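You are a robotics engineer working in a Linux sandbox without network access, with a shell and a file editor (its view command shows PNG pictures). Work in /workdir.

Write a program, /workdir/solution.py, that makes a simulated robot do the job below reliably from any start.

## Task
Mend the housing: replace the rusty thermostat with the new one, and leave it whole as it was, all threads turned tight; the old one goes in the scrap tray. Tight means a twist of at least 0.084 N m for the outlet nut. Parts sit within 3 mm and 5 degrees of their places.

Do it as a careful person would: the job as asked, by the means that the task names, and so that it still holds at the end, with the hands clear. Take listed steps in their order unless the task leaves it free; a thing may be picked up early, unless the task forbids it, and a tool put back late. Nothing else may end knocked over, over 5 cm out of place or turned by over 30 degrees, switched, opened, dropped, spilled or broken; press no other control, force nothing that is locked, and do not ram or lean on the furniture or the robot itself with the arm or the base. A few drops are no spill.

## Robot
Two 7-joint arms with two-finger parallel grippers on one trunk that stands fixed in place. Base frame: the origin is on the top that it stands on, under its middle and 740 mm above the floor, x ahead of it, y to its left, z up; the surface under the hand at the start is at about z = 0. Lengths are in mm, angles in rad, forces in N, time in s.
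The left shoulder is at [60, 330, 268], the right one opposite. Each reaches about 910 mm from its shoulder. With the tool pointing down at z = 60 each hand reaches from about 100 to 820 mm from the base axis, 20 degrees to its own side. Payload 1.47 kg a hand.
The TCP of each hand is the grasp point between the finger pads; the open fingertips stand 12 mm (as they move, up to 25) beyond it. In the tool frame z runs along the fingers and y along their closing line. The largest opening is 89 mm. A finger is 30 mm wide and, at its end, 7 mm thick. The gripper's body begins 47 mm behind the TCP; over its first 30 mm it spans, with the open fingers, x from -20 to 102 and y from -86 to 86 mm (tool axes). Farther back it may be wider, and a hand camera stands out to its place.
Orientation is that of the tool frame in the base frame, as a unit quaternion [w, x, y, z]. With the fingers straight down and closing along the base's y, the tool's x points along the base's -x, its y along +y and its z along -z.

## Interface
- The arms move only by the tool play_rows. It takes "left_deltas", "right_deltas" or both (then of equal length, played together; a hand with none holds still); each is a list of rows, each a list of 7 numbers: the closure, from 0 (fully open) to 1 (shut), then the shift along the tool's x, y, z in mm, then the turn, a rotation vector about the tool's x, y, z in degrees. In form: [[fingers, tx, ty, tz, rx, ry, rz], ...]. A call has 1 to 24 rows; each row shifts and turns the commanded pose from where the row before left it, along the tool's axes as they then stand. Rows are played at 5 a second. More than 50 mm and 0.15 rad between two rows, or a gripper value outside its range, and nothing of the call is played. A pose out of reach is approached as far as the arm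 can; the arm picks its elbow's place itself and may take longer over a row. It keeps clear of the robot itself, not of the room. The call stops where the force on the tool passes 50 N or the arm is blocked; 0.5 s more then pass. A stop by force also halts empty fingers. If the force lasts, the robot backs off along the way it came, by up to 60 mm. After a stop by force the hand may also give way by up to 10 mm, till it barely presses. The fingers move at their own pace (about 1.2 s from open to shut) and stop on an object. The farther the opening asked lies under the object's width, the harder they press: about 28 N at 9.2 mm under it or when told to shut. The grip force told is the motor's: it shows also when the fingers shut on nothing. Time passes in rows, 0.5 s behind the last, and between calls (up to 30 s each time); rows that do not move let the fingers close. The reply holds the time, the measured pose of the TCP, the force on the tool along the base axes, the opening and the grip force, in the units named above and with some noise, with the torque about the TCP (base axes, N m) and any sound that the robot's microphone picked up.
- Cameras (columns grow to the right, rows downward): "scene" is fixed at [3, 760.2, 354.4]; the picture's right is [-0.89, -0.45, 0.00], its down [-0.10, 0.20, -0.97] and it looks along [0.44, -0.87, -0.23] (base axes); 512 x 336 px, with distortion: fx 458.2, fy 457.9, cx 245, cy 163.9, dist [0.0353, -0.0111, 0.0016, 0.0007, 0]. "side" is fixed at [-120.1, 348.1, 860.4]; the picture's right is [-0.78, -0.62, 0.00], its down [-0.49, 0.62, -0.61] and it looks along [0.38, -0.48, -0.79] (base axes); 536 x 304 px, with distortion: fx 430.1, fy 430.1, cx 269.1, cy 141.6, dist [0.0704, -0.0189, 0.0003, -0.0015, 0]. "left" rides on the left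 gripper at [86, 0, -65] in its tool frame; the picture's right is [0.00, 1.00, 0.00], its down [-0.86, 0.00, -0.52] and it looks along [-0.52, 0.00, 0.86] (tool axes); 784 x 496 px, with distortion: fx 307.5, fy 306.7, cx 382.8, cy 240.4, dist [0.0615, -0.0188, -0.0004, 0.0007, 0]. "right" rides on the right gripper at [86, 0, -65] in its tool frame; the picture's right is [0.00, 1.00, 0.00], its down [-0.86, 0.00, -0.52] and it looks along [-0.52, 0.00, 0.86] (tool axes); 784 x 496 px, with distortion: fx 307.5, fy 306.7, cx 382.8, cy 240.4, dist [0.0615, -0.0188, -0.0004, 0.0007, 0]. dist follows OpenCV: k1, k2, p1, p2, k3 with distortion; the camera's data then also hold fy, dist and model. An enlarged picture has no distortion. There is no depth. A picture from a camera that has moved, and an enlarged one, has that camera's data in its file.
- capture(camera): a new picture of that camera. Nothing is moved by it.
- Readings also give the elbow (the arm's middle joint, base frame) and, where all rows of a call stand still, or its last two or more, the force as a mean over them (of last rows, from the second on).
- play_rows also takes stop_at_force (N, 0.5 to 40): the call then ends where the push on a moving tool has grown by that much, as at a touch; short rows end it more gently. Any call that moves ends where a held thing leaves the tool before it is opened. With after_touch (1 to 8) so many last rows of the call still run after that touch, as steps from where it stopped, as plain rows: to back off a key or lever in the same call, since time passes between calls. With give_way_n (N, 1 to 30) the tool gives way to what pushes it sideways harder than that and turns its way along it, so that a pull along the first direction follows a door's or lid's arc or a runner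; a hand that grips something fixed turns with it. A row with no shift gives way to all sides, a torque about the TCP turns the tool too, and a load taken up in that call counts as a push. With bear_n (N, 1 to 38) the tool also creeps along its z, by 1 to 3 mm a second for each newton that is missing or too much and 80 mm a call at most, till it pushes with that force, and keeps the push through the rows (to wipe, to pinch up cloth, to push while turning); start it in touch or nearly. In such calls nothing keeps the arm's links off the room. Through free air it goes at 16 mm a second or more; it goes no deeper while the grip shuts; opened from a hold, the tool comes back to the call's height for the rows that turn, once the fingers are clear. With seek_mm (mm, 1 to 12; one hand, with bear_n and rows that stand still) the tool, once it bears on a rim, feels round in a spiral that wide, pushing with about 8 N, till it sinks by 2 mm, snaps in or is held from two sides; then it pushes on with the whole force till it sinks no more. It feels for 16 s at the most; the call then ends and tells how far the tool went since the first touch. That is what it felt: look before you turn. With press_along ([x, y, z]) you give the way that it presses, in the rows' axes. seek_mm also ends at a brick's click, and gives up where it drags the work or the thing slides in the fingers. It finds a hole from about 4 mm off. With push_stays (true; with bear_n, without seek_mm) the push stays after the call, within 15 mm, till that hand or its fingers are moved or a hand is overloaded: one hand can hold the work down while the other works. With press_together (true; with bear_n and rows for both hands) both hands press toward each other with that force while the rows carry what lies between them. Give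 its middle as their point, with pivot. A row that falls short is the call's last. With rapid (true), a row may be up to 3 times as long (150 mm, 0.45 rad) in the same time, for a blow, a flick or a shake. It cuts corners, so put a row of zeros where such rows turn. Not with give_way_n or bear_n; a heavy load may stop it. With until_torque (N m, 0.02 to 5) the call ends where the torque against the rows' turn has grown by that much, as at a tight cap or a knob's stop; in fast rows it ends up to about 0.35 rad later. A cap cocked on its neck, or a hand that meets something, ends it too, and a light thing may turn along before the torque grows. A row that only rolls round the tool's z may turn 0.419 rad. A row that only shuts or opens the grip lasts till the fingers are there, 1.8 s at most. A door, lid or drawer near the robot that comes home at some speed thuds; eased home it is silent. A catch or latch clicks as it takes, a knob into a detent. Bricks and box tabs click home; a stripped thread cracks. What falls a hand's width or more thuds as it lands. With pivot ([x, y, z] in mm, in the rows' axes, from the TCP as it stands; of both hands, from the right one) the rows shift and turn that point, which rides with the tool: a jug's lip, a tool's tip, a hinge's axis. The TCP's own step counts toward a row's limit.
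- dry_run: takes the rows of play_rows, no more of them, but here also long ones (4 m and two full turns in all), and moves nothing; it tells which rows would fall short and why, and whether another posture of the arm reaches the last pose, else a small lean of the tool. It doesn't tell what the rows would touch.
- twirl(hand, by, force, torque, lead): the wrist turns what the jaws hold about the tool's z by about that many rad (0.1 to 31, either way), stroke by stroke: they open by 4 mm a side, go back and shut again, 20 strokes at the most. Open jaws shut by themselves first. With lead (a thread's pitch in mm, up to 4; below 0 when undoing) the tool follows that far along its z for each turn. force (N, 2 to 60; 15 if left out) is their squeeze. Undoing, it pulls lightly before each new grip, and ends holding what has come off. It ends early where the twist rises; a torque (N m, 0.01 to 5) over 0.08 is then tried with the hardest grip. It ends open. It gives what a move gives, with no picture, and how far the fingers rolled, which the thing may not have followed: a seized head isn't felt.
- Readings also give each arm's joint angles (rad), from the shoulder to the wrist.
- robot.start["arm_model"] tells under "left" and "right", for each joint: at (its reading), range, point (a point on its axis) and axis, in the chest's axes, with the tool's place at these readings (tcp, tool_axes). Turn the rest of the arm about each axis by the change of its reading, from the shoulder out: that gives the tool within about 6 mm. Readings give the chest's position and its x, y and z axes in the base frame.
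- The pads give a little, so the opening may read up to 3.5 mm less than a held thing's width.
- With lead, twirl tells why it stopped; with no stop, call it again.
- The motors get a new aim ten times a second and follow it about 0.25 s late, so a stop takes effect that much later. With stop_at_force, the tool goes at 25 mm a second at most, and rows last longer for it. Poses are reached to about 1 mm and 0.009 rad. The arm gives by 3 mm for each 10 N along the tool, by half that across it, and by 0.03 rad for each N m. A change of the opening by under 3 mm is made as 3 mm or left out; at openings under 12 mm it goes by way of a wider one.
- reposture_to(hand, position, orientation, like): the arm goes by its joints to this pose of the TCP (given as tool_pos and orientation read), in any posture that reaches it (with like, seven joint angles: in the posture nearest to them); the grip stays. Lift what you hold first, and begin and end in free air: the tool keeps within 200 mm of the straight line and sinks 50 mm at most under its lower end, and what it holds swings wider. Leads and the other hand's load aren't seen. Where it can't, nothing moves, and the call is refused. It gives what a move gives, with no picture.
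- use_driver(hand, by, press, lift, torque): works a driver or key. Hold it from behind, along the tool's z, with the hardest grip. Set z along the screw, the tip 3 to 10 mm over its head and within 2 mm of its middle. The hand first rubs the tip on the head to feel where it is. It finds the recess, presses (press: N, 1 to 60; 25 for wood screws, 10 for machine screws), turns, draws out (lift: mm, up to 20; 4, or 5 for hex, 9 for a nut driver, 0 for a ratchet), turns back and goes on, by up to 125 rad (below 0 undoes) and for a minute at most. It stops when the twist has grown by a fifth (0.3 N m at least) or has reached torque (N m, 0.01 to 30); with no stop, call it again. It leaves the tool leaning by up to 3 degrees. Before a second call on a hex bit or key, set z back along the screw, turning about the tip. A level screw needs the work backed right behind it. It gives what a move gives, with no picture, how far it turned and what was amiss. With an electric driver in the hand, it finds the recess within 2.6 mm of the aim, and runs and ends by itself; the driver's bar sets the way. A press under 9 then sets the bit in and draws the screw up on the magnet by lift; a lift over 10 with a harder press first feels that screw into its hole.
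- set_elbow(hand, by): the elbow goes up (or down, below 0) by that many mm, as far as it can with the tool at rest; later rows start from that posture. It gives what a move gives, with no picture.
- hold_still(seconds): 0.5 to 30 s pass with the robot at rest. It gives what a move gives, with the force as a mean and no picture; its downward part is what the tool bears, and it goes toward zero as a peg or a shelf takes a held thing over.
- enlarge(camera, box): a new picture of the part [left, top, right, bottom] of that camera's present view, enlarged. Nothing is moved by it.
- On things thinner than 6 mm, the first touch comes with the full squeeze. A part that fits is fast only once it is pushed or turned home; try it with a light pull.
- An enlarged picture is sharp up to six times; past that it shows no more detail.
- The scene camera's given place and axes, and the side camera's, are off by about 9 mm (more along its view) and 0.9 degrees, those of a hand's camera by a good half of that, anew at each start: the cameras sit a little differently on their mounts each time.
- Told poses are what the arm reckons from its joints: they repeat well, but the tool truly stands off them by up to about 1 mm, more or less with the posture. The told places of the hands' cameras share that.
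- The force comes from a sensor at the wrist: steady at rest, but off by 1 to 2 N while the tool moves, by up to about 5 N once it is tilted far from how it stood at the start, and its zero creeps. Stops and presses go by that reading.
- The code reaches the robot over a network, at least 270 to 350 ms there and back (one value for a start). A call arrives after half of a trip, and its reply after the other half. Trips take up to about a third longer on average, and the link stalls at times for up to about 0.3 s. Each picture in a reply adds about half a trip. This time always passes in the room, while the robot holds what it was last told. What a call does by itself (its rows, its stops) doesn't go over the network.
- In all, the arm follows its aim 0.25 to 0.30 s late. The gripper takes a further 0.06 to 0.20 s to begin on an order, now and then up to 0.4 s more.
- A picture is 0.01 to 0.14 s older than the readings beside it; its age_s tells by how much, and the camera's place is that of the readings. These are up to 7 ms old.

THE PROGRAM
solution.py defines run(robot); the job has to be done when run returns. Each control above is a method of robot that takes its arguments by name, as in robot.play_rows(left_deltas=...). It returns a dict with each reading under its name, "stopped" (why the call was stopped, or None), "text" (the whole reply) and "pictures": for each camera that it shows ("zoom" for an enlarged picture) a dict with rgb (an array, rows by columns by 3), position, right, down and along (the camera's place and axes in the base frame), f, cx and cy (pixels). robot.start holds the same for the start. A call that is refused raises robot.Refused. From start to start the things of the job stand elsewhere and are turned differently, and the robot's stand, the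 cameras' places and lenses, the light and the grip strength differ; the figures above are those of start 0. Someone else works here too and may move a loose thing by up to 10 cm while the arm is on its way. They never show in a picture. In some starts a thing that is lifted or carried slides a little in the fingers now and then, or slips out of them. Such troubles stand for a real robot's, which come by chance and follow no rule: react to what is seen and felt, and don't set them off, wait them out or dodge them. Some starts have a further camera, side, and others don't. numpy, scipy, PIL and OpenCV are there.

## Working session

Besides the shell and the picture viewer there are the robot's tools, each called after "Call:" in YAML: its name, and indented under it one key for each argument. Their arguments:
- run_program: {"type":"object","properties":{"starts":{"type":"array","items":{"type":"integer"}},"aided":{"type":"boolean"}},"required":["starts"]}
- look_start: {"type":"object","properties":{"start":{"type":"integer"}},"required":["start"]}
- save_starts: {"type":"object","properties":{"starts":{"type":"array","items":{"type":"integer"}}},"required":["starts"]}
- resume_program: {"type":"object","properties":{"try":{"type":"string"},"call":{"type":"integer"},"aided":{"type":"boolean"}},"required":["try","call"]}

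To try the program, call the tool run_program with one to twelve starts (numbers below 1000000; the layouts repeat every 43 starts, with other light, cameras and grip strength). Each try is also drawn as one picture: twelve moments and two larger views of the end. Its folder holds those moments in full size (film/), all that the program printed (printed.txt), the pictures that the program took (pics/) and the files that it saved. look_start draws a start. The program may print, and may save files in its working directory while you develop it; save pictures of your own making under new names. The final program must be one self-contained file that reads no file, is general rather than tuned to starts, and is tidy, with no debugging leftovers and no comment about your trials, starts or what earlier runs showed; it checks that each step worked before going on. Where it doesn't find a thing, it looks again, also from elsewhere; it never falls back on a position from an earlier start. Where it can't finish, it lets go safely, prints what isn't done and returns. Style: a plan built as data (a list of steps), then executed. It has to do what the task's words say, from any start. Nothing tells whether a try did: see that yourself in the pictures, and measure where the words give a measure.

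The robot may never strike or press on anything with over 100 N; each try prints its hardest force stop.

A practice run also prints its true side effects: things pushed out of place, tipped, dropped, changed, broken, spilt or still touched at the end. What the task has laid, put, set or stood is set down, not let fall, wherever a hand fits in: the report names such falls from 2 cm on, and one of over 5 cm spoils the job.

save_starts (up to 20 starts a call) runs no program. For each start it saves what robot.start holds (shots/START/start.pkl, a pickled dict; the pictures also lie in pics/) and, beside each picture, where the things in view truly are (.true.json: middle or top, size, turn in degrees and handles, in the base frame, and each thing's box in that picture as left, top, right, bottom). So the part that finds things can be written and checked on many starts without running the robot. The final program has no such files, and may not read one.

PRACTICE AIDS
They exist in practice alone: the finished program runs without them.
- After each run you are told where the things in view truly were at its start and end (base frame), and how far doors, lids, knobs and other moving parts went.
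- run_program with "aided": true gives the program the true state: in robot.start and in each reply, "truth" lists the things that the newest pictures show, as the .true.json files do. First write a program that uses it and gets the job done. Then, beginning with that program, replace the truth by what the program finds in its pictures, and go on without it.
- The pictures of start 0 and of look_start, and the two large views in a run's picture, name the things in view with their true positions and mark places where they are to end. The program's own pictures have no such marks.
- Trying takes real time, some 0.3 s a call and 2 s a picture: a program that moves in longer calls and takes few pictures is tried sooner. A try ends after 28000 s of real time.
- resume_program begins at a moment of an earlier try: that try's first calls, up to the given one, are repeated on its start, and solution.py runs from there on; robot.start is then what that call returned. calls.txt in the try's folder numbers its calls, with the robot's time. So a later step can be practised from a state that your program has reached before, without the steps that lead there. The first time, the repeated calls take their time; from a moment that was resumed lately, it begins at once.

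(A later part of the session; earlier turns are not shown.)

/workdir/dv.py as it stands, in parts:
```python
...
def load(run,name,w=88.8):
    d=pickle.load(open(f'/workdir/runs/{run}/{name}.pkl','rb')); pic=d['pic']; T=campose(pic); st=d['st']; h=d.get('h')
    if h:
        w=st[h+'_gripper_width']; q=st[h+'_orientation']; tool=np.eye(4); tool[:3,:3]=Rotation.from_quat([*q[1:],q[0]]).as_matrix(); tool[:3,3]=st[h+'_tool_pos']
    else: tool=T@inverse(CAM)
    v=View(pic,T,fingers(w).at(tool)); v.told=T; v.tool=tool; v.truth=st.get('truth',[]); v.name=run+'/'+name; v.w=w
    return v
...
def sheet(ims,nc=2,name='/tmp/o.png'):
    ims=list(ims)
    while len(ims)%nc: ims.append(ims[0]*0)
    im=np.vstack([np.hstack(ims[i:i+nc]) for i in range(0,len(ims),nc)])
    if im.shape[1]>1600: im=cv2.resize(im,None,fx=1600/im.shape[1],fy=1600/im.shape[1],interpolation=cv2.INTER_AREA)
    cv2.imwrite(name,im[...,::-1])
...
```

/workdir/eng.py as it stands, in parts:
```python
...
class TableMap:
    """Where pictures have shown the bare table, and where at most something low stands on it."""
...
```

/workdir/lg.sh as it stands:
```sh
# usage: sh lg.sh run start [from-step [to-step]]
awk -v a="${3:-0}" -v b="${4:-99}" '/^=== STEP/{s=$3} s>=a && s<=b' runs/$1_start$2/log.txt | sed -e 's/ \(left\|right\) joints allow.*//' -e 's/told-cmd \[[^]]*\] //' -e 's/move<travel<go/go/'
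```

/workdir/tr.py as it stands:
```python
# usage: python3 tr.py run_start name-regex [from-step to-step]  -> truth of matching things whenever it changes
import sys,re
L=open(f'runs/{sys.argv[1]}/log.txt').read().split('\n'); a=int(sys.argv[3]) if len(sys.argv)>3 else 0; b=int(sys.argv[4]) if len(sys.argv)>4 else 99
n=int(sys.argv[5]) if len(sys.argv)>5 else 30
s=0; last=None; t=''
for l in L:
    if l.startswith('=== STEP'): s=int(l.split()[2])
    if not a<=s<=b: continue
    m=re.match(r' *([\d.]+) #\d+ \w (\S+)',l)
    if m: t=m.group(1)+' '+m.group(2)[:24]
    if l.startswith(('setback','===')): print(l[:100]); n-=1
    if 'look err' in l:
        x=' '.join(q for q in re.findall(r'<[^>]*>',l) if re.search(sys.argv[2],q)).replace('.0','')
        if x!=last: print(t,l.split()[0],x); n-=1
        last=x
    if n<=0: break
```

Call:
run_program:
  starts: [1,2,4,5,6,8,9,11]
  aided: true

```text
start 1: the program ran to its end; ended at 480 s after 198 calls; force stops 0; side effects: none; picture: runs/017_start1/film.png
truly, at the start (base frame, mm): new thermostat middle [273.0, 81.0, 21.0], turned -163.0 degrees; outlet gasket middle [450.0, 18.0, 64.0], turned 0.0 degrees; water outlet middle [450.0, 46.0, 102.0], turned 0.0 degrees; outlet nut middle [401.0, 30.0, 90.0], turned 0.0 degrees; outlet nut middle [499.0, 30.0, 90.0], turned 0.0 degrees; scrap tray top [770.0, 60.0, 4.0], turned 0.0 degrees; thermostat leaflet middle [367.0, 336.0, 133.0], turned 4.0 degrees; thermostat housing middle [450.0, 26.0, 49.0], turned 0.0 degrees; spares board middle [160.0, 40.0, 17.0], turned 0.0 degrees
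truly, at the end (base frame, mm): new thermostat middle [273.0, 81.0, 21.0], turned -163.0 degrees; outlet gasket middle [266.0, -114.0, 2.0], turned -45.0 degrees; water outlet middle [565.0, -95.0, 37.0], turned 90.0 degrees; outlet nut middle [385.0, -105.0, 5.0], turned -116.0 degrees; outlet nut middle [515.0, -105.0, 5.0], turned 149.0 degrees; rusty thermostat middle [450.0, 31.0, 56.0], turned 0.0 degrees; scrap tray top [770.0, 60.0, 4.0], turned 0.0 degrees; thermostat housing middle [450.0, 27.0, 49.0], turned 0.0 degrees; spares board middle [160.0, 40.0, 17.0], turned 0.0 degrees; thermostat leaflet middle [367.0, 336.0, 133.0], turned 4.0 degrees
setback (take off the gasket): the gasket is nowhere to be seen
setback (take off the gasket): the gasket is nowhere to be seen
setback (take off the gasket): the gasket is nowhere to be seen
NOT DONE: take off the gasket; put the rusty thermostat in the scrap tray; seat the new thermostat; put the gasket back;
END 480.0 198 pics 66 cpu 22.938018647

start 2: the program ran to its end; ended at 416 s after 175 calls; force stops 0; side effects: stat old is still touched; picture: runs/017_start2/film.png
truly, at the start (base frame, mm): new thermostat middle [338.0, -23.0, 21.0], turned 39.0 degrees; outlet gasket middle [500.0, 18.0, 64.0], turned 0.0 degrees; water outlet middle [500.0, 46.0, 102.0], turned 0.0 degrees; outlet nut middle [451.0, 30.0, 90.0], turned 0.0 degrees; outlet nut middle [549.0, 30.0, 90.0], turned 0.0 degrees; scrap tray top [820.0, 60.0, 4.0], turned 0.0 degrees; thermostat leaflet middle [564.0, 279.0, 133.0], turned 1.0 degrees; thermostat housing middle [500.0, 26.0, 49.0], turned 0.0 degrees; spares board middle [210.0, 40.0, 17.0], turned 0.0 degrees
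truly, at the end (base frame, mm): new thermostat middle [338.0, -23.0, 21.0], turned 39.0 degrees; outlet gasket middle [646.0, -172.0, 2.0], turned -61.0 degrees; water outlet middle [420.0, -139.0, 37.0], turned 91.0 degrees; outlet nut middle [360.0, 85.0, 5.0], turned -119.0 degrees; outlet nut middle [555.0, -109.0, 5.0], turned 151.0 degrees; rusty thermostat middle [798.0, 30.0, 149.0], turned 25.0 degrees; scrap tray top [820.0, 60.0, 4.0], turned 0.0 degrees; scrap tray middle [820.0, 60.0, 15.0], turned 0.0 degrees; thermostat housing middle [501.0, 26.0, 49.0], turned 0.0 degrees; thermostat leaflet middle [564.0, 279.0, 133.0], turned 1.0 degrees
setback (put the rusty thermostat in the scrap tray): the right arm fell short of its goal
setback (put the rusty thermostat in the scrap tray): the right arm fell short of its goal
setback (put the rusty thermostat in the scrap tray): the right arm fell short of its goal
NOT DONE: put the rusty thermostat in the scrap tray; seat the new thermostat; put the gasket back; put the outlet back;
END 416.2 175 pics 53 cpu 20.805818915

start 4: the program ran to its end; ended at 351 s after 143 calls; force stops 0; side effects: none; picture: runs/017_start4/film.png
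truly, at the start (base frame, mm): new thermostat middle [416.0, 122.0, 21.0], turned -110.0 degrees; outlet gasket middle [550.0, 18.0, 64.0], turned 0.0 degrees; water outlet middle [550.0, 46.0, 102.0], turned 0.0 degrees; outlet nut middle [501.0, 30.0, 90.0], turned 0.0 degrees; outlet nut middle [599.0, 30.0, 90.0], turned 0.0 degrees; scrap tray top [870.0, 60.0, 4.0], turned 0.0 degrees; thermostat leaflet middle [431.0, 312.0, 133.0], turned -8.0 degrees; thermostat housing middle [550.0, 26.0, 49.0], turned 0.0 degrees; spares board middle [260.0, 40.0, 17.0], turned 0.0 degrees
truly, at the end (base frame, mm): new thermostat middle [416.0, 122.0, 21.0], turned -110.0 degrees; outlet gasket middle [549.0, 18.0, 64.0], turned -1.0 degrees; water outlet middle [500.0, -170.0, 37.0], turned 90.0 degrees; outlet nut middle [617.0, -103.0, 5.0], turned 154.0 degrees; outlet nut middle [441.0, -73.0, 5.0], turned -162.0 degrees; rusty thermostat middle [550.0, 30.0, 56.0], turned 0.0 degrees; scrap tray top [870.0, 60.0, 4.0], turned 0.0 degrees; thermostat housing middle [550.0, 26.0, 49.0], turned 0.0 degrees; spares board middle [260.0, 40.0, 17.0], turned 0.0 degrees; thermostat leaflet middle [431.0, 312.0, 133.0], turned -8.0 degrees; scrap tray middle [870.0, 60.0, 15.0], turned 0.0 degrees
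setback (take off the gasket): the fingers have not got the gasket
setback (take off the gasket): the fingers have not got the gasket
setback (take off the gasket): the fingers have not got the gasket
NOT DONE: take off the gasket; put the rusty thermostat in the scrap tray; seat the new thermostat; put the gasket back;
END 350.6 143 pics 37 cpu 15.884139497

start 5: the program ran to its end; ended at 638 s after 269 calls; force stops 0; side effects: none; picture: runs/017_start5/film.png
truly, at the start (base frame, mm): new thermostat middle [197.0, 202.0, 21.0], turned -133.0 degrees; outlet gasket middle [218.0, 50.0, 64.0], turned -90.0 degrees; water outlet middle [246.0, 50.0, 102.0], turned -90.0 degrees; outlet nut middle [230.0, 99.0, 90.0], turned -90.0 degrees; outlet nut middle [230.0, 1.0, 90.0], turned -90.0 degrees; scrap tray top [260.0, -270.0, 4.0], turned -90.0 degrees; thermostat leaflet middle [516.0, -18.0, 133.0], turned -83.0 degrees; scrap tray middle [260.0, -270.0, 15.0], turned -90.0 degrees; thermostat housing middle [226.0, 50.0, 49.0], turned -90.0 degrees; spares board middle [240.0, 340.0, 17.0], turned -90.0 degrees
truly, at the end (base frame, mm): new thermostat middle [231.0, 49.0, 56.0], turned -91.0 degrees; outlet gasket middle [392.0, 271.0, 2.0], turned -90.0 degrees; water outlet middle [146.0, -109.0, 37.0], turned -45.0 degrees; outlet nut middle [250.0, -98.0, 5.0], turned 61.0 degrees; outlet nut middle [334.0, -59.0, 5.0], turned 166.0 degrees; rusty thermostat middle [245.0, -256.0, 25.0], turned -72.0 degrees; scrap tray top [260.0, -270.0, 4.0], turned -90.0 degrees; thermostat housing middle [227.0, 50.0, 49.0], turned -90.0 degrees; spares board middle [240.0, 340.0, 17.0], turned -90.0 degrees
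setback (put the gasket back): the gasket is nowhere to be seen
setback (put the gasket back): the gasket is nowhere to be seen
setback (put the gasket back): the gasket is nowhere to be seen
NOT DONE: put the gasket back; put the outlet back; screw on the first nut; screw on the second nut
END 637.6 269 pics 92 cpu 31.941829209

start 6: the program ran to its end; ended at 443 s after 180 calls; force stops 0; side effects: none; picture: runs/017_start6/film.png
truly, at the start (base frame, mm): new thermostat middle [330.0, 166.0, 21.0], turned 21.0 degrees; outlet gasket middle [218.0, 50.0, 64.0], turned -90.0 degrees; water outlet middle [246.0, 50.0, 102.0], turned -90.0 degrees; outlet nut middle [230.0, 99.0, 90.0], turned -90.0 degrees; outlet nut middle [230.0, 1.0, 90.0], turned -90.0 degrees; scrap tray top [260.0, -270.0, 4.0], turned -90.0 degrees; thermostat leaflet middle [528.0, 77.0, 133.0], turned -86.0 degrees; spares board middle [240.0, 340.0, 17.0], turned -90.0 degrees; scrap tray middle [260.0, -270.0, 15.0], turned -90.0 degrees; thermostat housing middle [226.0, 50.0, 49.0], turned -90.0 degrees
truly, at the end (base frame, mm): new thermostat middle [330.0, 166.0, 21.0], turned 21.0 degrees; outlet gasket middle [218.0, 49.0, 64.0], turned -89.0 degrees; water outlet middle [356.0, -70.0, 44.0], turned 0.0 degrees; outlet nut middle [236.0, -100.0, 5.0], turned 57.0 degrees; outlet nut middle [350.0, -40.0, 5.0], turned 168.0 degrees; rusty thermostat middle [230.0, 49.0, 56.0], turned -90.0 degrees; scrap tray top [260.0, -270.0, 4.0], turned -90.0 degrees; thermostat housing middle [226.0, 49.0, 49.0], turned -90.0 degrees; spares board middle [240.0, 340.0, 17.0], turned -90.0 degrees; thermostat leaflet middle [528.0, 77.0, 133.0],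 turned -86.0 degrees
setback (take off the outlet): the outlet is nowhere to be seen
setback (take off the outlet): the outlet is nowhere to be seen
setback (take off the outlet): the outlet is nowhere to be seen
NOT DONE: take off the outlet; take off the gasket; put the rusty thermostat in the scrap tray; seat the new thermostat;
END 442.5 180 pics 61 cpu 26.238429993

start 8: the program ran to its end; ended at 357 s after 142 calls; force stops 0; side effects: none; picture: runs/017_start8/film.png
truly, at the start (base frame, mm): new thermostat middle [250.0, 198.0, 21.0], turned 170.0 degrees; outlet gasket middle [218.0, 50.0, 64.0], turned -90.0 degrees; water outlet middle [246.0, 50.0, 102.0], turned -90.0 degrees; outlet nut middle [230.0, 99.0, 90.0], turned -90.0 degrees; outlet nut middle [230.0, 1.0, 90.0], turned -90.0 degrees; scrap tray top [260.0, -270.0, 4.0], turned -90.0 degrees; thermostat leaflet middle [499.0, 1.0, 133.0], turned -89.0 degrees; spares board middle [240.0, 340.0, 17.0], turned -90.0 degrees; thermostat housing middle [226.0, 50.0, 49.0], turned -90.0 degrees; scrap tray middle [260.0, -270.0, 15.0], turned -90.0 degrees
truly, at the end (base frame, mm): new thermostat middle [250.0, 198.0, 21.0], turned 170.0 degrees; outlet gasket middle [219.0, 50.0, 64.0], turned -91.0 degrees; water outlet middle [81.0, -155.0, 37.0], turned -75.0 degrees; outlet nut middle [250.0, -100.0, 5.0], turned 117.0 degrees; outlet nut middle [160.0, -84.0, 5.0], turned 91.0 degrees; rusty thermostat middle [230.0, 50.0, 56.0], turned -90.0 degrees; scrap tray top [260.0, -270.0, 4.0], turned -90.0 degrees; thermostat housing middle [226.0, 50.0, 49.0], turned -90.0 degrees; thermostat leaflet middle [499.0, 1.0, 133.0], turned -89.0 degrees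; spares board middle [240.0, 340.0, 17.0], turned -90.0 degrees; scrap tray middle [260.0, -270.0, 15.0], turned -90.0 degrees
setback (take off the gasket): the fingers have not got the gasket
setback (take off the gasket): the fingers have not got the gasket
setback (take off the gasket): the fingers have not got the gasket
NOT DONE: take off the gasket; put the rusty thermostat in the scrap tray; seat the new thermostat; put the gasket back;
END 357.2 142 pics 36 cpu 15.091436694

start 9: the program ran to its end; ended at 342 s after 134 calls; force stops 0; side effects: none; picture: runs/017_start9/film.png
truly, at the start (base frame, mm): new thermostat middle [364.0, 169.0, 21.0], turned 26.0 degrees; outlet gasket middle [218.0, 50.0, 64.0], turned -90.0 degrees; water outlet middle [246.0, 50.0, 102.0], turned -90.0 degrees; outlet nut middle [230.0, 99.0, 90.0], turned -90.0 degrees; outlet nut middle [230.0, 1.0, 90.0], turned -90.0 degrees; scrap tray top [260.0, -270.0, 4.0], turned -90.0 degrees; thermostat leaflet middle [541.0, -19.0, 133.0], turned -90.0 degrees; scrap tray middle [260.0, -270.0, 15.0], turned -90.0 degrees; spares board middle [240.0, 340.0, 17.0], turned -90.0 degrees; thermostat housing middle [226.0, 50.0, 49.0], turned -90.0 degrees
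truly, at the end (base frame, mm): new thermostat middle [364.0, 169.0, 21.0], turned 26.0 degrees; outlet gasket middle [219.0, 50.0, 64.0], turned -91.0 degrees; water outlet middle [115.0, -146.0, 37.0], turned -76.0 degrees; outlet nut middle [211.0, -100.0, 5.0], turned 59.0 degrees; outlet nut middle [285.0, -90.0, 5.0], turned 135.0 degrees; rusty thermostat middle [230.0, 50.0, 56.0], turned -90.0 degrees; thermostat housing middle [227.0, 50.0, 49.0], turned -90.0 degrees; spares board middle [240.0, 340.0, 17.0], turned -90.0 degrees; scrap tray middle [260.0, -270.0, 15.0], turned -90.0 degrees; thermostat leaflet middle [541.0, -19.0, 133.0], turned -90.0 degrees
setback (take off the gasket): the fingers have not got the gasket
setback (take off the gasket): the fingers have not got the gasket
setback (take off the gasket): the fingers have not got the gasket
NOT DONE: take off the gasket; put the rusty thermostat in the scrap tray; seat the new thermostat; put the gasket back;
END 342.1 134 pics 32 cpu 14.2476418

start 11: the program ran to its end; ended at 444 s after 171 calls; force stops 0; side effects: none; picture: runs/017_start11/film.png
truly, at the start (base frame, mm): new thermostat middle [225.0, 202.0, 21.0], turned -11.0 degrees; outlet gasket middle [218.0, 50.0, 64.0], turned -90.0 degrees; water outlet middle [246.0, 50.0, 102.0], turned -90.0 degrees; outlet nut middle [230.0, 99.0, 90.0], turned -90.0 degrees; outlet nut middle [230.0, 1.0, 90.0], turned -90.0 degrees; scrap tray top [260.0, -270.0, 4.0], turned -90.0 degrees; thermostat leaflet middle [487.0, 62.0, 133.0], turned -86.0 degrees; spares board middle [240.0, 340.0, 17.0], turned -90.0 degrees; thermostat housing middle [226.0, 50.0, 49.0], turned -90.0 degrees; scrap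 tray middle [260.0, -270.0, 15.0], turned -90.0 degrees
truly, at the end (base frame, mm): new thermostat middle [225.0, 202.0, 21.0], turned -11.0 degrees; outlet gasket middle [219.0, 49.0, 64.0], turned -89.0 degrees; water outlet middle [313.0, -100.0, 44.0], turned 2.0 degrees; outlet nut middle [164.0, -86.0, 5.0], turned 89.0 degrees; outlet nut middle [295.0, -87.0, 5.0], turned 150.0 degrees; rusty thermostat middle [230.0, 49.0, 56.0], turned -90.0 degrees; scrap tray top [260.0, -270.0, 4.0], turned -90.0 degrees; thermostat housing middle [226.0, 49.0, 49.0], turned -90.0 degrees; spares board middle [240.0, 340.0, 17.0], turned -90.0 degrees; thermostat leaflet middle [487.0, 62.0, 133.0], turned -86.0 degrees
setback (take off the outlet): the outlet is nowhere to be seen
setback (take off the outlet): the outlet is nowhere to be seen
setback (take off the outlet): the outlet is nowhere to be seen
NOT DONE: take off the outlet; take off the gasket; put the rusty thermostat in the scrap tray; seat the new thermostat;
END 443.9 171 pics 56 cpu 25.604786085
```

```bash
cd /workdir; for s in 1 2 4 5 6 8 9 11; do echo "S$s" $(python3 tr.py 017_start$s 'gasket' 5 5 14 | grep -o "#[0-9]* <outlet gasket.*" | sed -e 's/<outlet gasket \[[0-9-]*, [0-9-]*, /z/; s/\] [0-9-]* / t/; s/>//'); done; for s in 6 11; do python3 tr.py 017_start$s 'water' 5 5 10 | tail -5; sh lg.sh 017 $s 5 5 | grep -A4 "go<set_down" | grep -v "look err" | cut -c1-140;  done; sh lg.sh 017 4 6 6 | grep -v "look err" | head -14 | cut -c1-140
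```

```text
S1 #71 z64 t0 #78 z76 t0 #80 z75 t0 #84 z71 t5 #86 z69 t8 #94 z68 t9 #100 z64 t0
S2 #70 z64 t0 #77 z76 t0 #81 z75 t0 #85 z68 t10 #101 z64 t0
S4 #69 z64 t0 #77 z75 t0 #87 z90 t1 #89 z81 t11 #91 z80 t11 #93 z80 t12 #95 z79 t13 #97 z64 t0
S5 #70 z64 t0 #78 z76 t0 #90 z64 t0
S6 #70 z64 t0 #78 z76 t0 #82 z75 t0 #84 z68 t10 #98 z64 t0
S8 #71 z64 t0 #78 z76 t0 #80 z75 t0 #88 z69 t8 #90 z69 t9 #94 z68 t9 #96 z64 t0
S9 #70 z64 t0 #78 z76 t0 #82 z75 t0 #86 z68 t10 #88 z64 t0
S11 #71 z64 t0 #79 z75 t0 #81 z75 t0 #89 z64 t0
280.2 move<travel<go<set_down< #104 <water outlet [356, -64, 71] 0 0>
288.3 move<travel<go<locate<la #110 <water outlet [356, -70, 44] 0 8>
setback (take off the outlet): the outlet is nowhere to be seen
setback (take off the outlet): the outlet is nowhere to be seen
setback (take off the outlet): the outlet is nowhere to be seen
 280.2 #103 l go<set_down<lay_aside<take_o [355.0 -72.0 96.1 y90.0 t0.1] F [-0.1, -0.1, -1.9] Tz 0.0 w 32.0 q7 -48 el [96, 195, 531]
           fit outlet [355.6 -79.9 34.8 y-0.1 t0.4] sup 0.77 moved [-0.25 -0.47  0.41]
 281.8 #105 l move<set_down<lay_aside<take_off_outlet [355.1 -71.8 78.6 y90.2 t0.2] F [-0.1, -0.1, -1.7] Tz 0.0 w 32.0 q7 -48 el [97, 185, 5
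 284.0 #106 l feel<set_down<lay_aside<take_off_outlet [355.1 -71.8 70.8 y90.2 t0.2] F [-0.1, 0.0, -1.9] Tz -0.01 w 32.0 q7 -49 el [99, 181, 
 285.4 #107 l grip<back_off<let_go<set_down<lay_aside< [355.1 -71.8 70.8 y90.2 t0.2] F [0.0, 0.1, -0.1] Tz -0.01 w 52.4 q7 -49 el [99, 181, 
 286.8 #108 l move<back_off<let_go<set_down<lay_aside< [355.1 -71.9 115.8 y90.2 t0.2] F [-0.1, -0.1, 0.0] Tz 0.0 w 52.4 q7 -45 el [95, 206, 
 288.3 #109 l go<locate<lay_aside<take_off [355.0 -80.0 205.0 y90.2 t0.0] F [0.2, -0.1, -0.4] Tz 0.0 w 52.4 q7 -40 el [93, 239, 550]
           fit outlet [468.9 45.6 0.8 y-118.3 t0.0] sup 0.17 moved [-0.84  0.57 -0.03]
           fit outlet [475.8 -54.4 3.6 y-119.7 t0.1] sup 0.14 moved [1.83 0.97 0.85]
272.6 move<travel<go<set_down< #95 <water outlet [311, -95, 71] 0 1>
281.5 move<travel<go<locate<la #101 <water outlet [313, -100, 44] 2 10>
setback (take off the outlet): the outlet is nowhere to be seen
setback (take off the outlet): the outlet is nowhere to be seen
setback (take off the outlet): the outlet is nowhere to be seen
 272.6 #94 l go<set_down<lay_aside<take_o [310.0 -102.0 96.0 y90.2 t0.1] F [-0.1, -0.3, -1.6] Tz 0.0 w 32.1 q7 -39 el [84, 194, 532]
           fit outlet [311.1 -110.4 35.1 y0.3 t0.7] sup 0.78 moved [ 0.13 -0.18  0.3 ]
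 274.4 #96 l move<set_down<lay_aside<take_off_outlet [309.9 -102.3 78.8 y90.2 t0.4] F [0.2, -0.2, -1.5] Tz 0.0 w 32.1 q7 -41 el [86, 183, 52
 276.5 #97 l feel<set_down<lay_aside<take_off_outlet [309.9 -102.3 70.2 y90.2 t0.4] F [-0.2, -0.2, -2.0] Tz 0.0 w 32.1 q7 -41 el [86, 178, 5
 278.3 #98 l grip<back_off<let_go<set_down<lay_aside< [309.9 -102.3 70.2 y90.2 t0.4] F [-0.1, -0.1, 0.1] Tz 0.01 w 52.4 q7 -41 el [86, 178, 
 279.8 #99 l move<back_off<let_go<set_down<lay_aside< [309.9 -102.3 115.2 y90.2 t0.4] F [-0.1, -0.1, -0.1] Tz 0.01 w 52.4 q7 -38 el [86, 204
 281.5 #100 l go<locate<lay_aside<take_off [310.0 -110.0 205.0 y90.2 t0.0] F [-0.1, -0.2, 0.2] Tz 0.0 w 52.4 q7 -34 el [86, 236, 549]
           fit outlet [435.6 -57.8 -4.0 y-57.9 t0.1] sup 0.22 moved [ 0.76  2.47 -0.03]
           fit outlet [432.8 -41.1 1.2 y-118.2 t0.0] sup 0.21 moved [-0.68 -0.66 -0.88]
=== STEP 6 take off the gasket after call 107 t 286.9 cpu 14
 289.8 #108 r go<locate<grasp<lay_aside [548.4 29.4 205.0 y-179.9 t0.1] F [-0.3, 0.0, 0.4] Tz 0.0 w 40.6 q7 37 el [209, -223, 503]
           fit housing [548.3 29.6 0.6 y0.5 t0.3] sup 0.90 moved [-0.07  0.14  0.57]
           fit gasket [549.2 29.7 63.0 y0.7 t0.0] sup 0.75 moved [0.62 0.08 0.39]
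 294.3 #110 r go<grasp<lay_aside [549.8 -20.4 133.1 y-89.3 t0.0] F [0.3, -0.4, 0.3] Tz -0.01 w 40.6 q7 -53 el [220, -255, 506]
           fit housing [547.9 29.4 0.4 y0.6 t0.2] sup 0.96 moved [-0.46 -0.17  0.42]
           fit gasket [547.7 29.6 62.3 y0.9 t0.1] sup 0.67 moved [-0.27  0.1  -0.17]
 296.2 #112 r move<grasp<lay_aside         [548.6 -20.3 125.0 y-89.1 t0.1] F [0.2, -0.4, 0.4] Tz 0.0 w 40.6 q7 -54 el [224, -254, 504]
 299.1 #113 r feel<grasp<lay_aside         [548.6 -20.4 88.0 y-89.1 t0.1] F [0.4, -0.2, 0.2] Tz 0.0 w 40.6 q7 -54 el [233, -246, 495]
 300.9 #114 r grip<grasp<lay_aside         [548.6 -20.4 88.0 y-89.1 t0.1] F [0.4, -0.2, 1.8] Tz 0.01 w 0.0 q7 -54 el [233, -246, 495]
setback (take off the gasket): the fingers have not got the gasket
 302.2 #115 r grip<recover                 [548.6 -20.4 88.0 y-89.1 t0.1] F [2.0, -0.5, 2.5] Tz -0.02 w 12.1 q7 -54 el [233, -246, 495]
 305.3 #116 r feel<recover                 [548.6 -20.4 128.0 y-89.1 t0.1] F [0.4, -0.4, 0.5] Tz 0.0 w 12.1 q7 -54 el [221, -252, 505]
 307.0 #117 r go<locate<grasp<lay_aside [547.9 29.4 205.0 y-89.1 t0.1] F [0.5, -0.8, 0.4] Tz 0.0 w 40.2 q7 -50 el [221, -237, 500]
```

View /workdir/runs/017_start6/film.png

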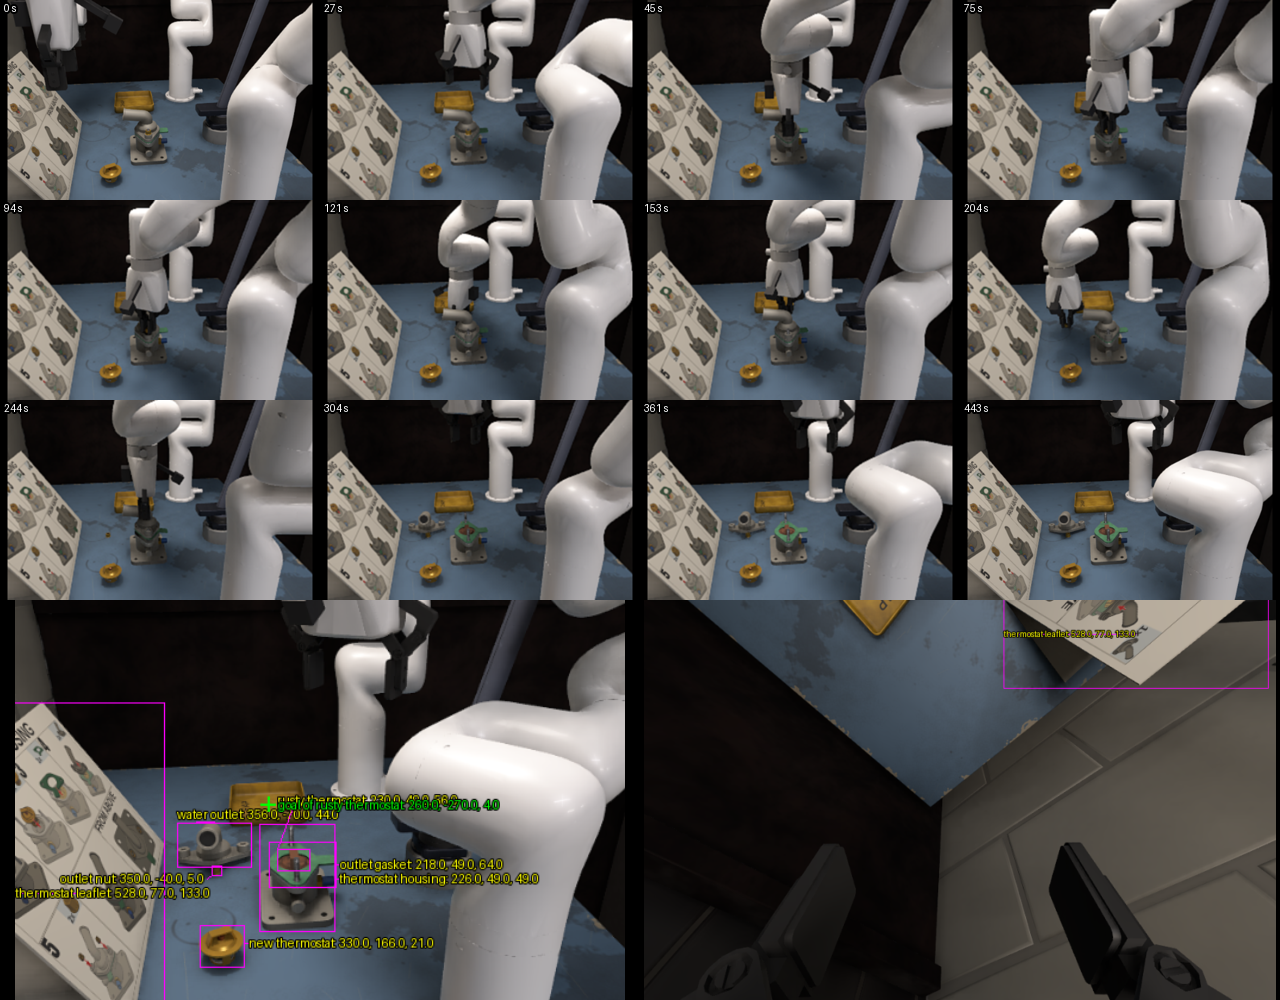

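```bash
cd /workdir && sh lg.sh 017 2 7 7 | grep -v "look err\|fit " | sed -n '8,16p' | cut -c1-330; for s in 1 2 5; do sh lg.sh 017 $s 6 6 | grep "grip<grasp\|feel<set_down" | head -2 | cut -c1-130; done; python3 tr.py 017_start5 gasket 6 9 8; cat > tm.py <<'EOF'
import pickle,sys,cv2,numpy as np
from dv import *
ims=[]
for a in sys.argv[1:]:
    st=pickle.load(open(f'runs/{a}.pkl','rb')); t=st['table']
    im=np.zeros(t['bare'].shape+(3,),np.uint8); im[t['low']]=(200,160,0); im[t['bare']]=(90,130,200)
    im=cv2.resize(im,None,fx=3,fy=3,interpolation=cv2.INTER_NEAREST)
    for k,p in st['poses'].items():
        c=((p[:2,3]-TableMap.CORNER)/5*3).astype(int); cv2.circle(im,(int(c[1]),int(c[0])),4,(255,0,0),-1)
    im=im[::-1,::-1].copy(); cv2.putText(im,a,(5,18),0,0.6,(255,255,0),1); ims.append(im)
sheet(ims,3 if len(ims)>4 else 2)
EOF
python3 tm.py 017_start6/state3 017_start11/state3 017_start5/state3 017_start1/state3 017_start2/state3 017_start4/state3
```

```text
 407.3 #170 r feel<lift<scrap              [495.1 29.3 137.5 y-179.1 t145.0] F [-0.8, -0.2, -0.9] Tz -0.02 w 12.0 q7 102 el [249, -341, 498]
 410.4 #171 r move<scrap                   [808.1 33.4 109.4 y-154.1 t145.0] F [-0.8, -0.1, -1.0] Tz -0.03 w 12.0 q7 29 el [355, -301, 272] right hand out of reach, approached as far as the arm can: row 9 (row 9: joint 1 at its end (1 is at the shoulder); short by 17.0 
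setback (put the rusty thermostat in the scrap tray): the right arm fell short of its goal
 413.1 #172 r feel<recover                 [792.1 32.5 155.1 y-154.2 t145.1] F [-0.5, -0.2, -0.9] Tz -0.02 w 12.0 q7 29 el [355, -301, 292] right hand out of reach, approached as far as the arm can: row 9 (row 9: joint 1 at its end (1 is at the shoulder); short by 4.0 m
 414.1 #173 r move<scrap                   [808.1 33.4 109.4 y-154.1 t145.0] F [-0.3, -0.1, -0.9] Tz -0.02 w 12.0 q7 28 el [354, -298, 298] right hand out of reach, approached as far as the arm can: row 1 (row 1: joint 1 at its end (1 is at the shoulder); short by 19.0 
setback (put the rusty thermostat in the scrap tray): the right arm fell short of its goal
 415.2 #174 r move<scrap                   [808.1 33.5 109.4 y-154.1 t145.0] F [-0.8, -0.1, -0.7] Tz -0.05 w 12.0 q7 28 el [354, -301, 305] right hand out of reach, approached as far as the arm can: row 1 (row 1: joint 1 at its end (1 is at the shoulder); short by 22.0 
setback (put the rusty thermostat in the scrap tray): the right arm fell short of its goal
 416.2 #175 r move<scrap                   [808.1 33.4 109.4 y-154.1 t145.0] F [-0.6, 0.0, -0.6] Tz -0.05 w 12.0 q7 28 el [352, -299, 315] right hand out of reach, approached as far as the arm can: row 1 (row 1: joint 1 at its end (1 is at the shoulder); short by 23.0 
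 311.0 #119 r grip<grasp<lay_aside         [450.9 -18.3 87.7 y-89.7 t0.0] F [-0.3, -0.4, -0.2] Tz 0.0 w 24.1 q7 -52 el [165, -246,
 323.0 #124 r feel<set_down<lay_aside      [239.9 -140.8 25.9 y-134.6 t0.5] F [0.1, -0.5, 0.6] Tz 0.01 w 24.1 q7 -4 el [46, -329, 
 300.4 #118 r grip<grasp<lay_aside         [500.2 -19.8 87.6 y-90.1 t0.0] F [-0.7, 0.1, -0.3] Tz 0.0 w 24.0 q7 -48 el [211, -259, 
 311.8 #123 r feel<set_down<lay_aside      [612.0 -190.1 25.9 y-150.2 t0.4] F [-0.5, -0.3, 0.0] Tz -0.01 w 24.0 q7 -13 el [267, -2
 300.6 #109 l grip<grasp<lay_aside         [181.7 48.0 87.7 y179.7 t0.0] F [0.1, -0.1, -0.2] Tz 0.0 w 24.0 q7 66 el [46, 364, 563]
 312.5 #114 l feel<set_down<lay_aside      [355.4 270.1 25.4 y179.9 t0.2] F [-0.1, 0.1, -0.3] Tz 0.01 w 24.0 q7 20 el [92, 350, 56
=== STEP 6 take off the gasket after call 102 t 284.3 cpu 14
287.9 move<travel<go<locate<gr #104 <outlet gasket [219, 49, 64] -90 0>
307.6 move<travel<go<set_down< #112 <outlet gasket [393, 271, 36] -90 0>
317.5 move<travel<go<locate<la #118 <outlet gasket [392, 271, 2] -90 0>
setback (take off the gasket): the gasket is nowhere to be seen
setback (take off the gasket): the gasket is nowhere to be seen
=== STEP 7 put the rusty thermostat in the scrap tray after call 158 t 406.4 cpu 20
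=== STEP 8 seat the new thermostat after call 177 t 443.5 cpu 21
```

View /tmp/o.png

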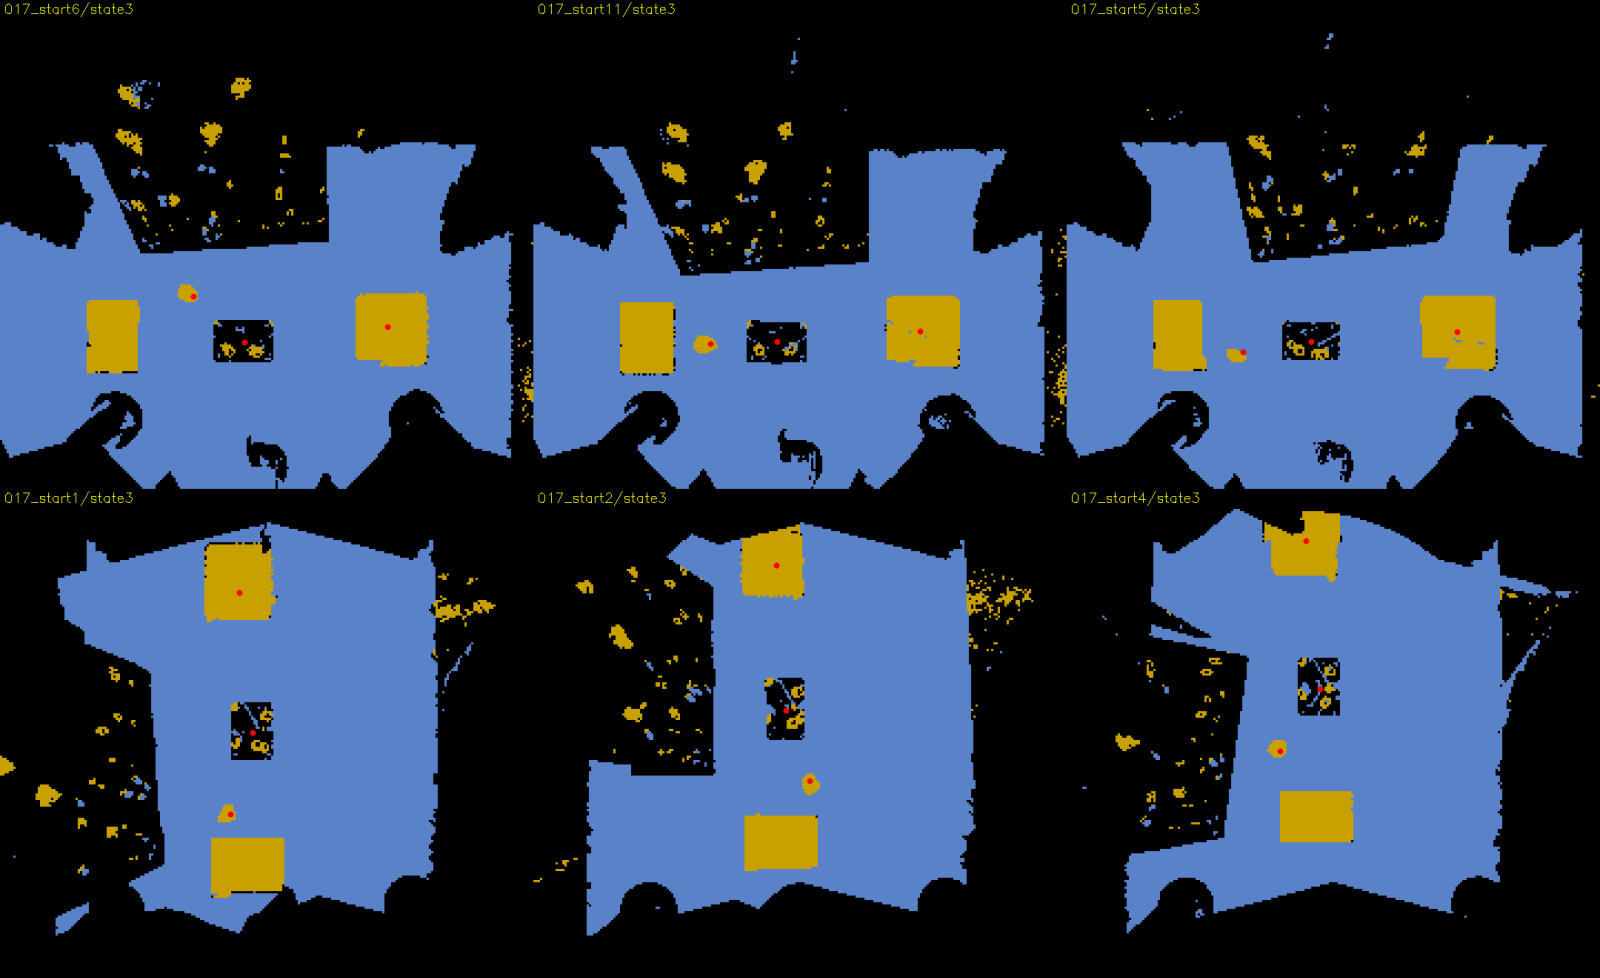

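```bash
cd /workdir && sh lg.sh 017 2 0 7 | grep " go<\|move<travel\|set_elbow" | sed -e 's/F \[.*w [0-9.]* //; s/ #[0-9]* r / /; s/<[a-z_<]* */ /' | awk '{printf "%s | ", $0; if (NR%2==0) print ""}' | cut -c1-220 | head -30
```

```text
   1.7 #1 l move [370.0 150.0 380.0 y15.0 t20.0] q7 -141 el [66, 332, 565] |    5.3 move [370.0 -150.0 380.0 y-15.0 t20.0] q7 -137 el [75, -355, 563] | 
  12.1 move [498.1 33.9 215.0 y-20.3 t0.0] q7 -127 el [153, -208, 523] |   19.1 move [500.3 31.2 215.0 y-140.6 t0.0] q7 -12 el [138, -186, 516] | 
  20.4 #9 set_elbow {'hand': 'right', 'by': 150} -> {'tool_pos': [500.9, 30.9, 214.5], 'elbow': [145.2, -197.0, 520.1], 'wrist_torque': [0.0, -0.01, 0.0], 'gripper_width': 88.8} right hand out of reach, approached as far
  29.6 #12 set_elbow {'hand': 'right', 'by': 150} -> {'tool_pos': [500.8, 29.6, 214.5], 'elbow': [165.0, -223.1, 525.0], 'wrist_torque': [0.04, -0.05, 0.0], 'gripper_width': 88.8} right hand out of reach, approached as f
  36.2 go [451.1 29.5 136.6 y93.4 t0.0] q7 126 el [150, -225, 532] |  107.7 go [360.0 85.0 61.6 y-29.0 t0.0] q7 -86 el [189, -231, 517] | 
 116.9 go [359.9 85.0 205.0 y-28.9 t0.0] q7 -93 el [137, -264, 548] |  119.3 go [500.0 30.6 205.0 y-28.9 t0.0] q7 -105 el [198, -260, 522] | 
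 128.3 go [549.4 30.8 136.8 y80.4 t0.0] q7 132 el [206, -195, 488] |  201.4 go [555.0 -109.9 61.6 y-119.3 t0.1] q7 -29 el [236, -289, 505] | 
 210.7 go [555.0 -110.0 205.0 y-119.2 t0.0] q7 -33 el [183, -298, 536] |  213.0 go [500.6 29.8 205.0 y-119.2 t0.1] q7 -15 el [197, -260, 522] | 
 218.6 go [500.7 38.1 171.2 y90.8 t0.0] q7 130 el [186, -230, 518] |  278.0 go [426.9 -140.1 96.0 y-179.4 t0.1] q7 27 el [112, -303, 560] | 
 287.6 go [435.0 -140.0 205.0 y-179.8 t0.0] q7 26 el [70, -323, 564] |  290.3 go [500.6 30.2 205.0 y-179.5 t0.0] q7 41 el [184, -243, 525] | 
 294.4 go [501.8 -19.5 132.8 y-89.8 t0.0] q7 -50 el [194, -267, 526] |  307.1 go [611.7 -189.9 60.6 y-150.1 t0.0] q7 -14 el [251, -291, 492] | 
 316.5 go [655.0 -165.0 205.0 y-150.2 t0.0] q7 -12 el [250, -285, 493] |  318.7 go [655.0 -165.0 300.0 y-164.5 t0.0] q7 1 el [247, -283, 493] | 
 322.4 go [499.8 30.1 340.0 y109.3 t0.0] q7 110 el [173, -237, 527] |  326.9 go [499.8 30.1 340.0 y-140.7 t0.0] q7 3 el [182, -246, 525] | 
 331.2 go [499.8 30.1 340.0 y-30.7 t0.0] q7 -105 el [192, -259, 525] |  339.1 go [345.8 -95.9 340.0 y109.3 t0.0] q7 100 el [-15, -320, 555] | 
 343.4 go [345.8 -96.0 340.0 y-140.7 t0.0] q7 -3 el [4, -348, 560] |  347.7 go [345.8 -96.0 340.0 y-30.7 t0.0] q7 -108 el [23, -374, 560] | 
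 352.5 go [655.0 -165.0 205.0 y-34.6 t0.0] q7 -136 el [239, -249, 492] |  357.3 go [655.0 -165.0 300.0 y-164.6 t0.0] q7 -10 el [238, -229, 484] | 
 361.3 go [499.9 30.1 340.0 y109.3 t0.0] q7 97 el [137, -181, 514] |  365.8 go [499.8 30.1 340.0 y-140.7 t0.0] q7 -8 el [151, -204, 521] | 
 370.1 go [499.8 30.1 340.0 y-30.7 t0.0] q7 -114 el [162, -220, 525] |  378.0 go [345.8 -95.9 340.0 y109.3 t0.0] q7 115 el [37, -389, 559] | 
 382.2 go [345.8 -96.0 340.0 y-140.7 t0.0] q7 12 el [65, -417, 553] |  386.6 go [345.8 -96.0 340.0 y-30.7 t0.0] q7 -87 el [122, -454, 532] | 
 389.9 go [650.9 -35.4 205.0 y-30.9 t0.0] q7 -102 el [324, -302, 402] |  392.3 go [499.9 30.1 205.0 y-30.7 t0.0] q7 -81 el [291, -342, 453] | 
 398.1 go [494.3 30.4 140.2 y-178.5 t145.0] q7 101 el [224, -322, 516] | 
```

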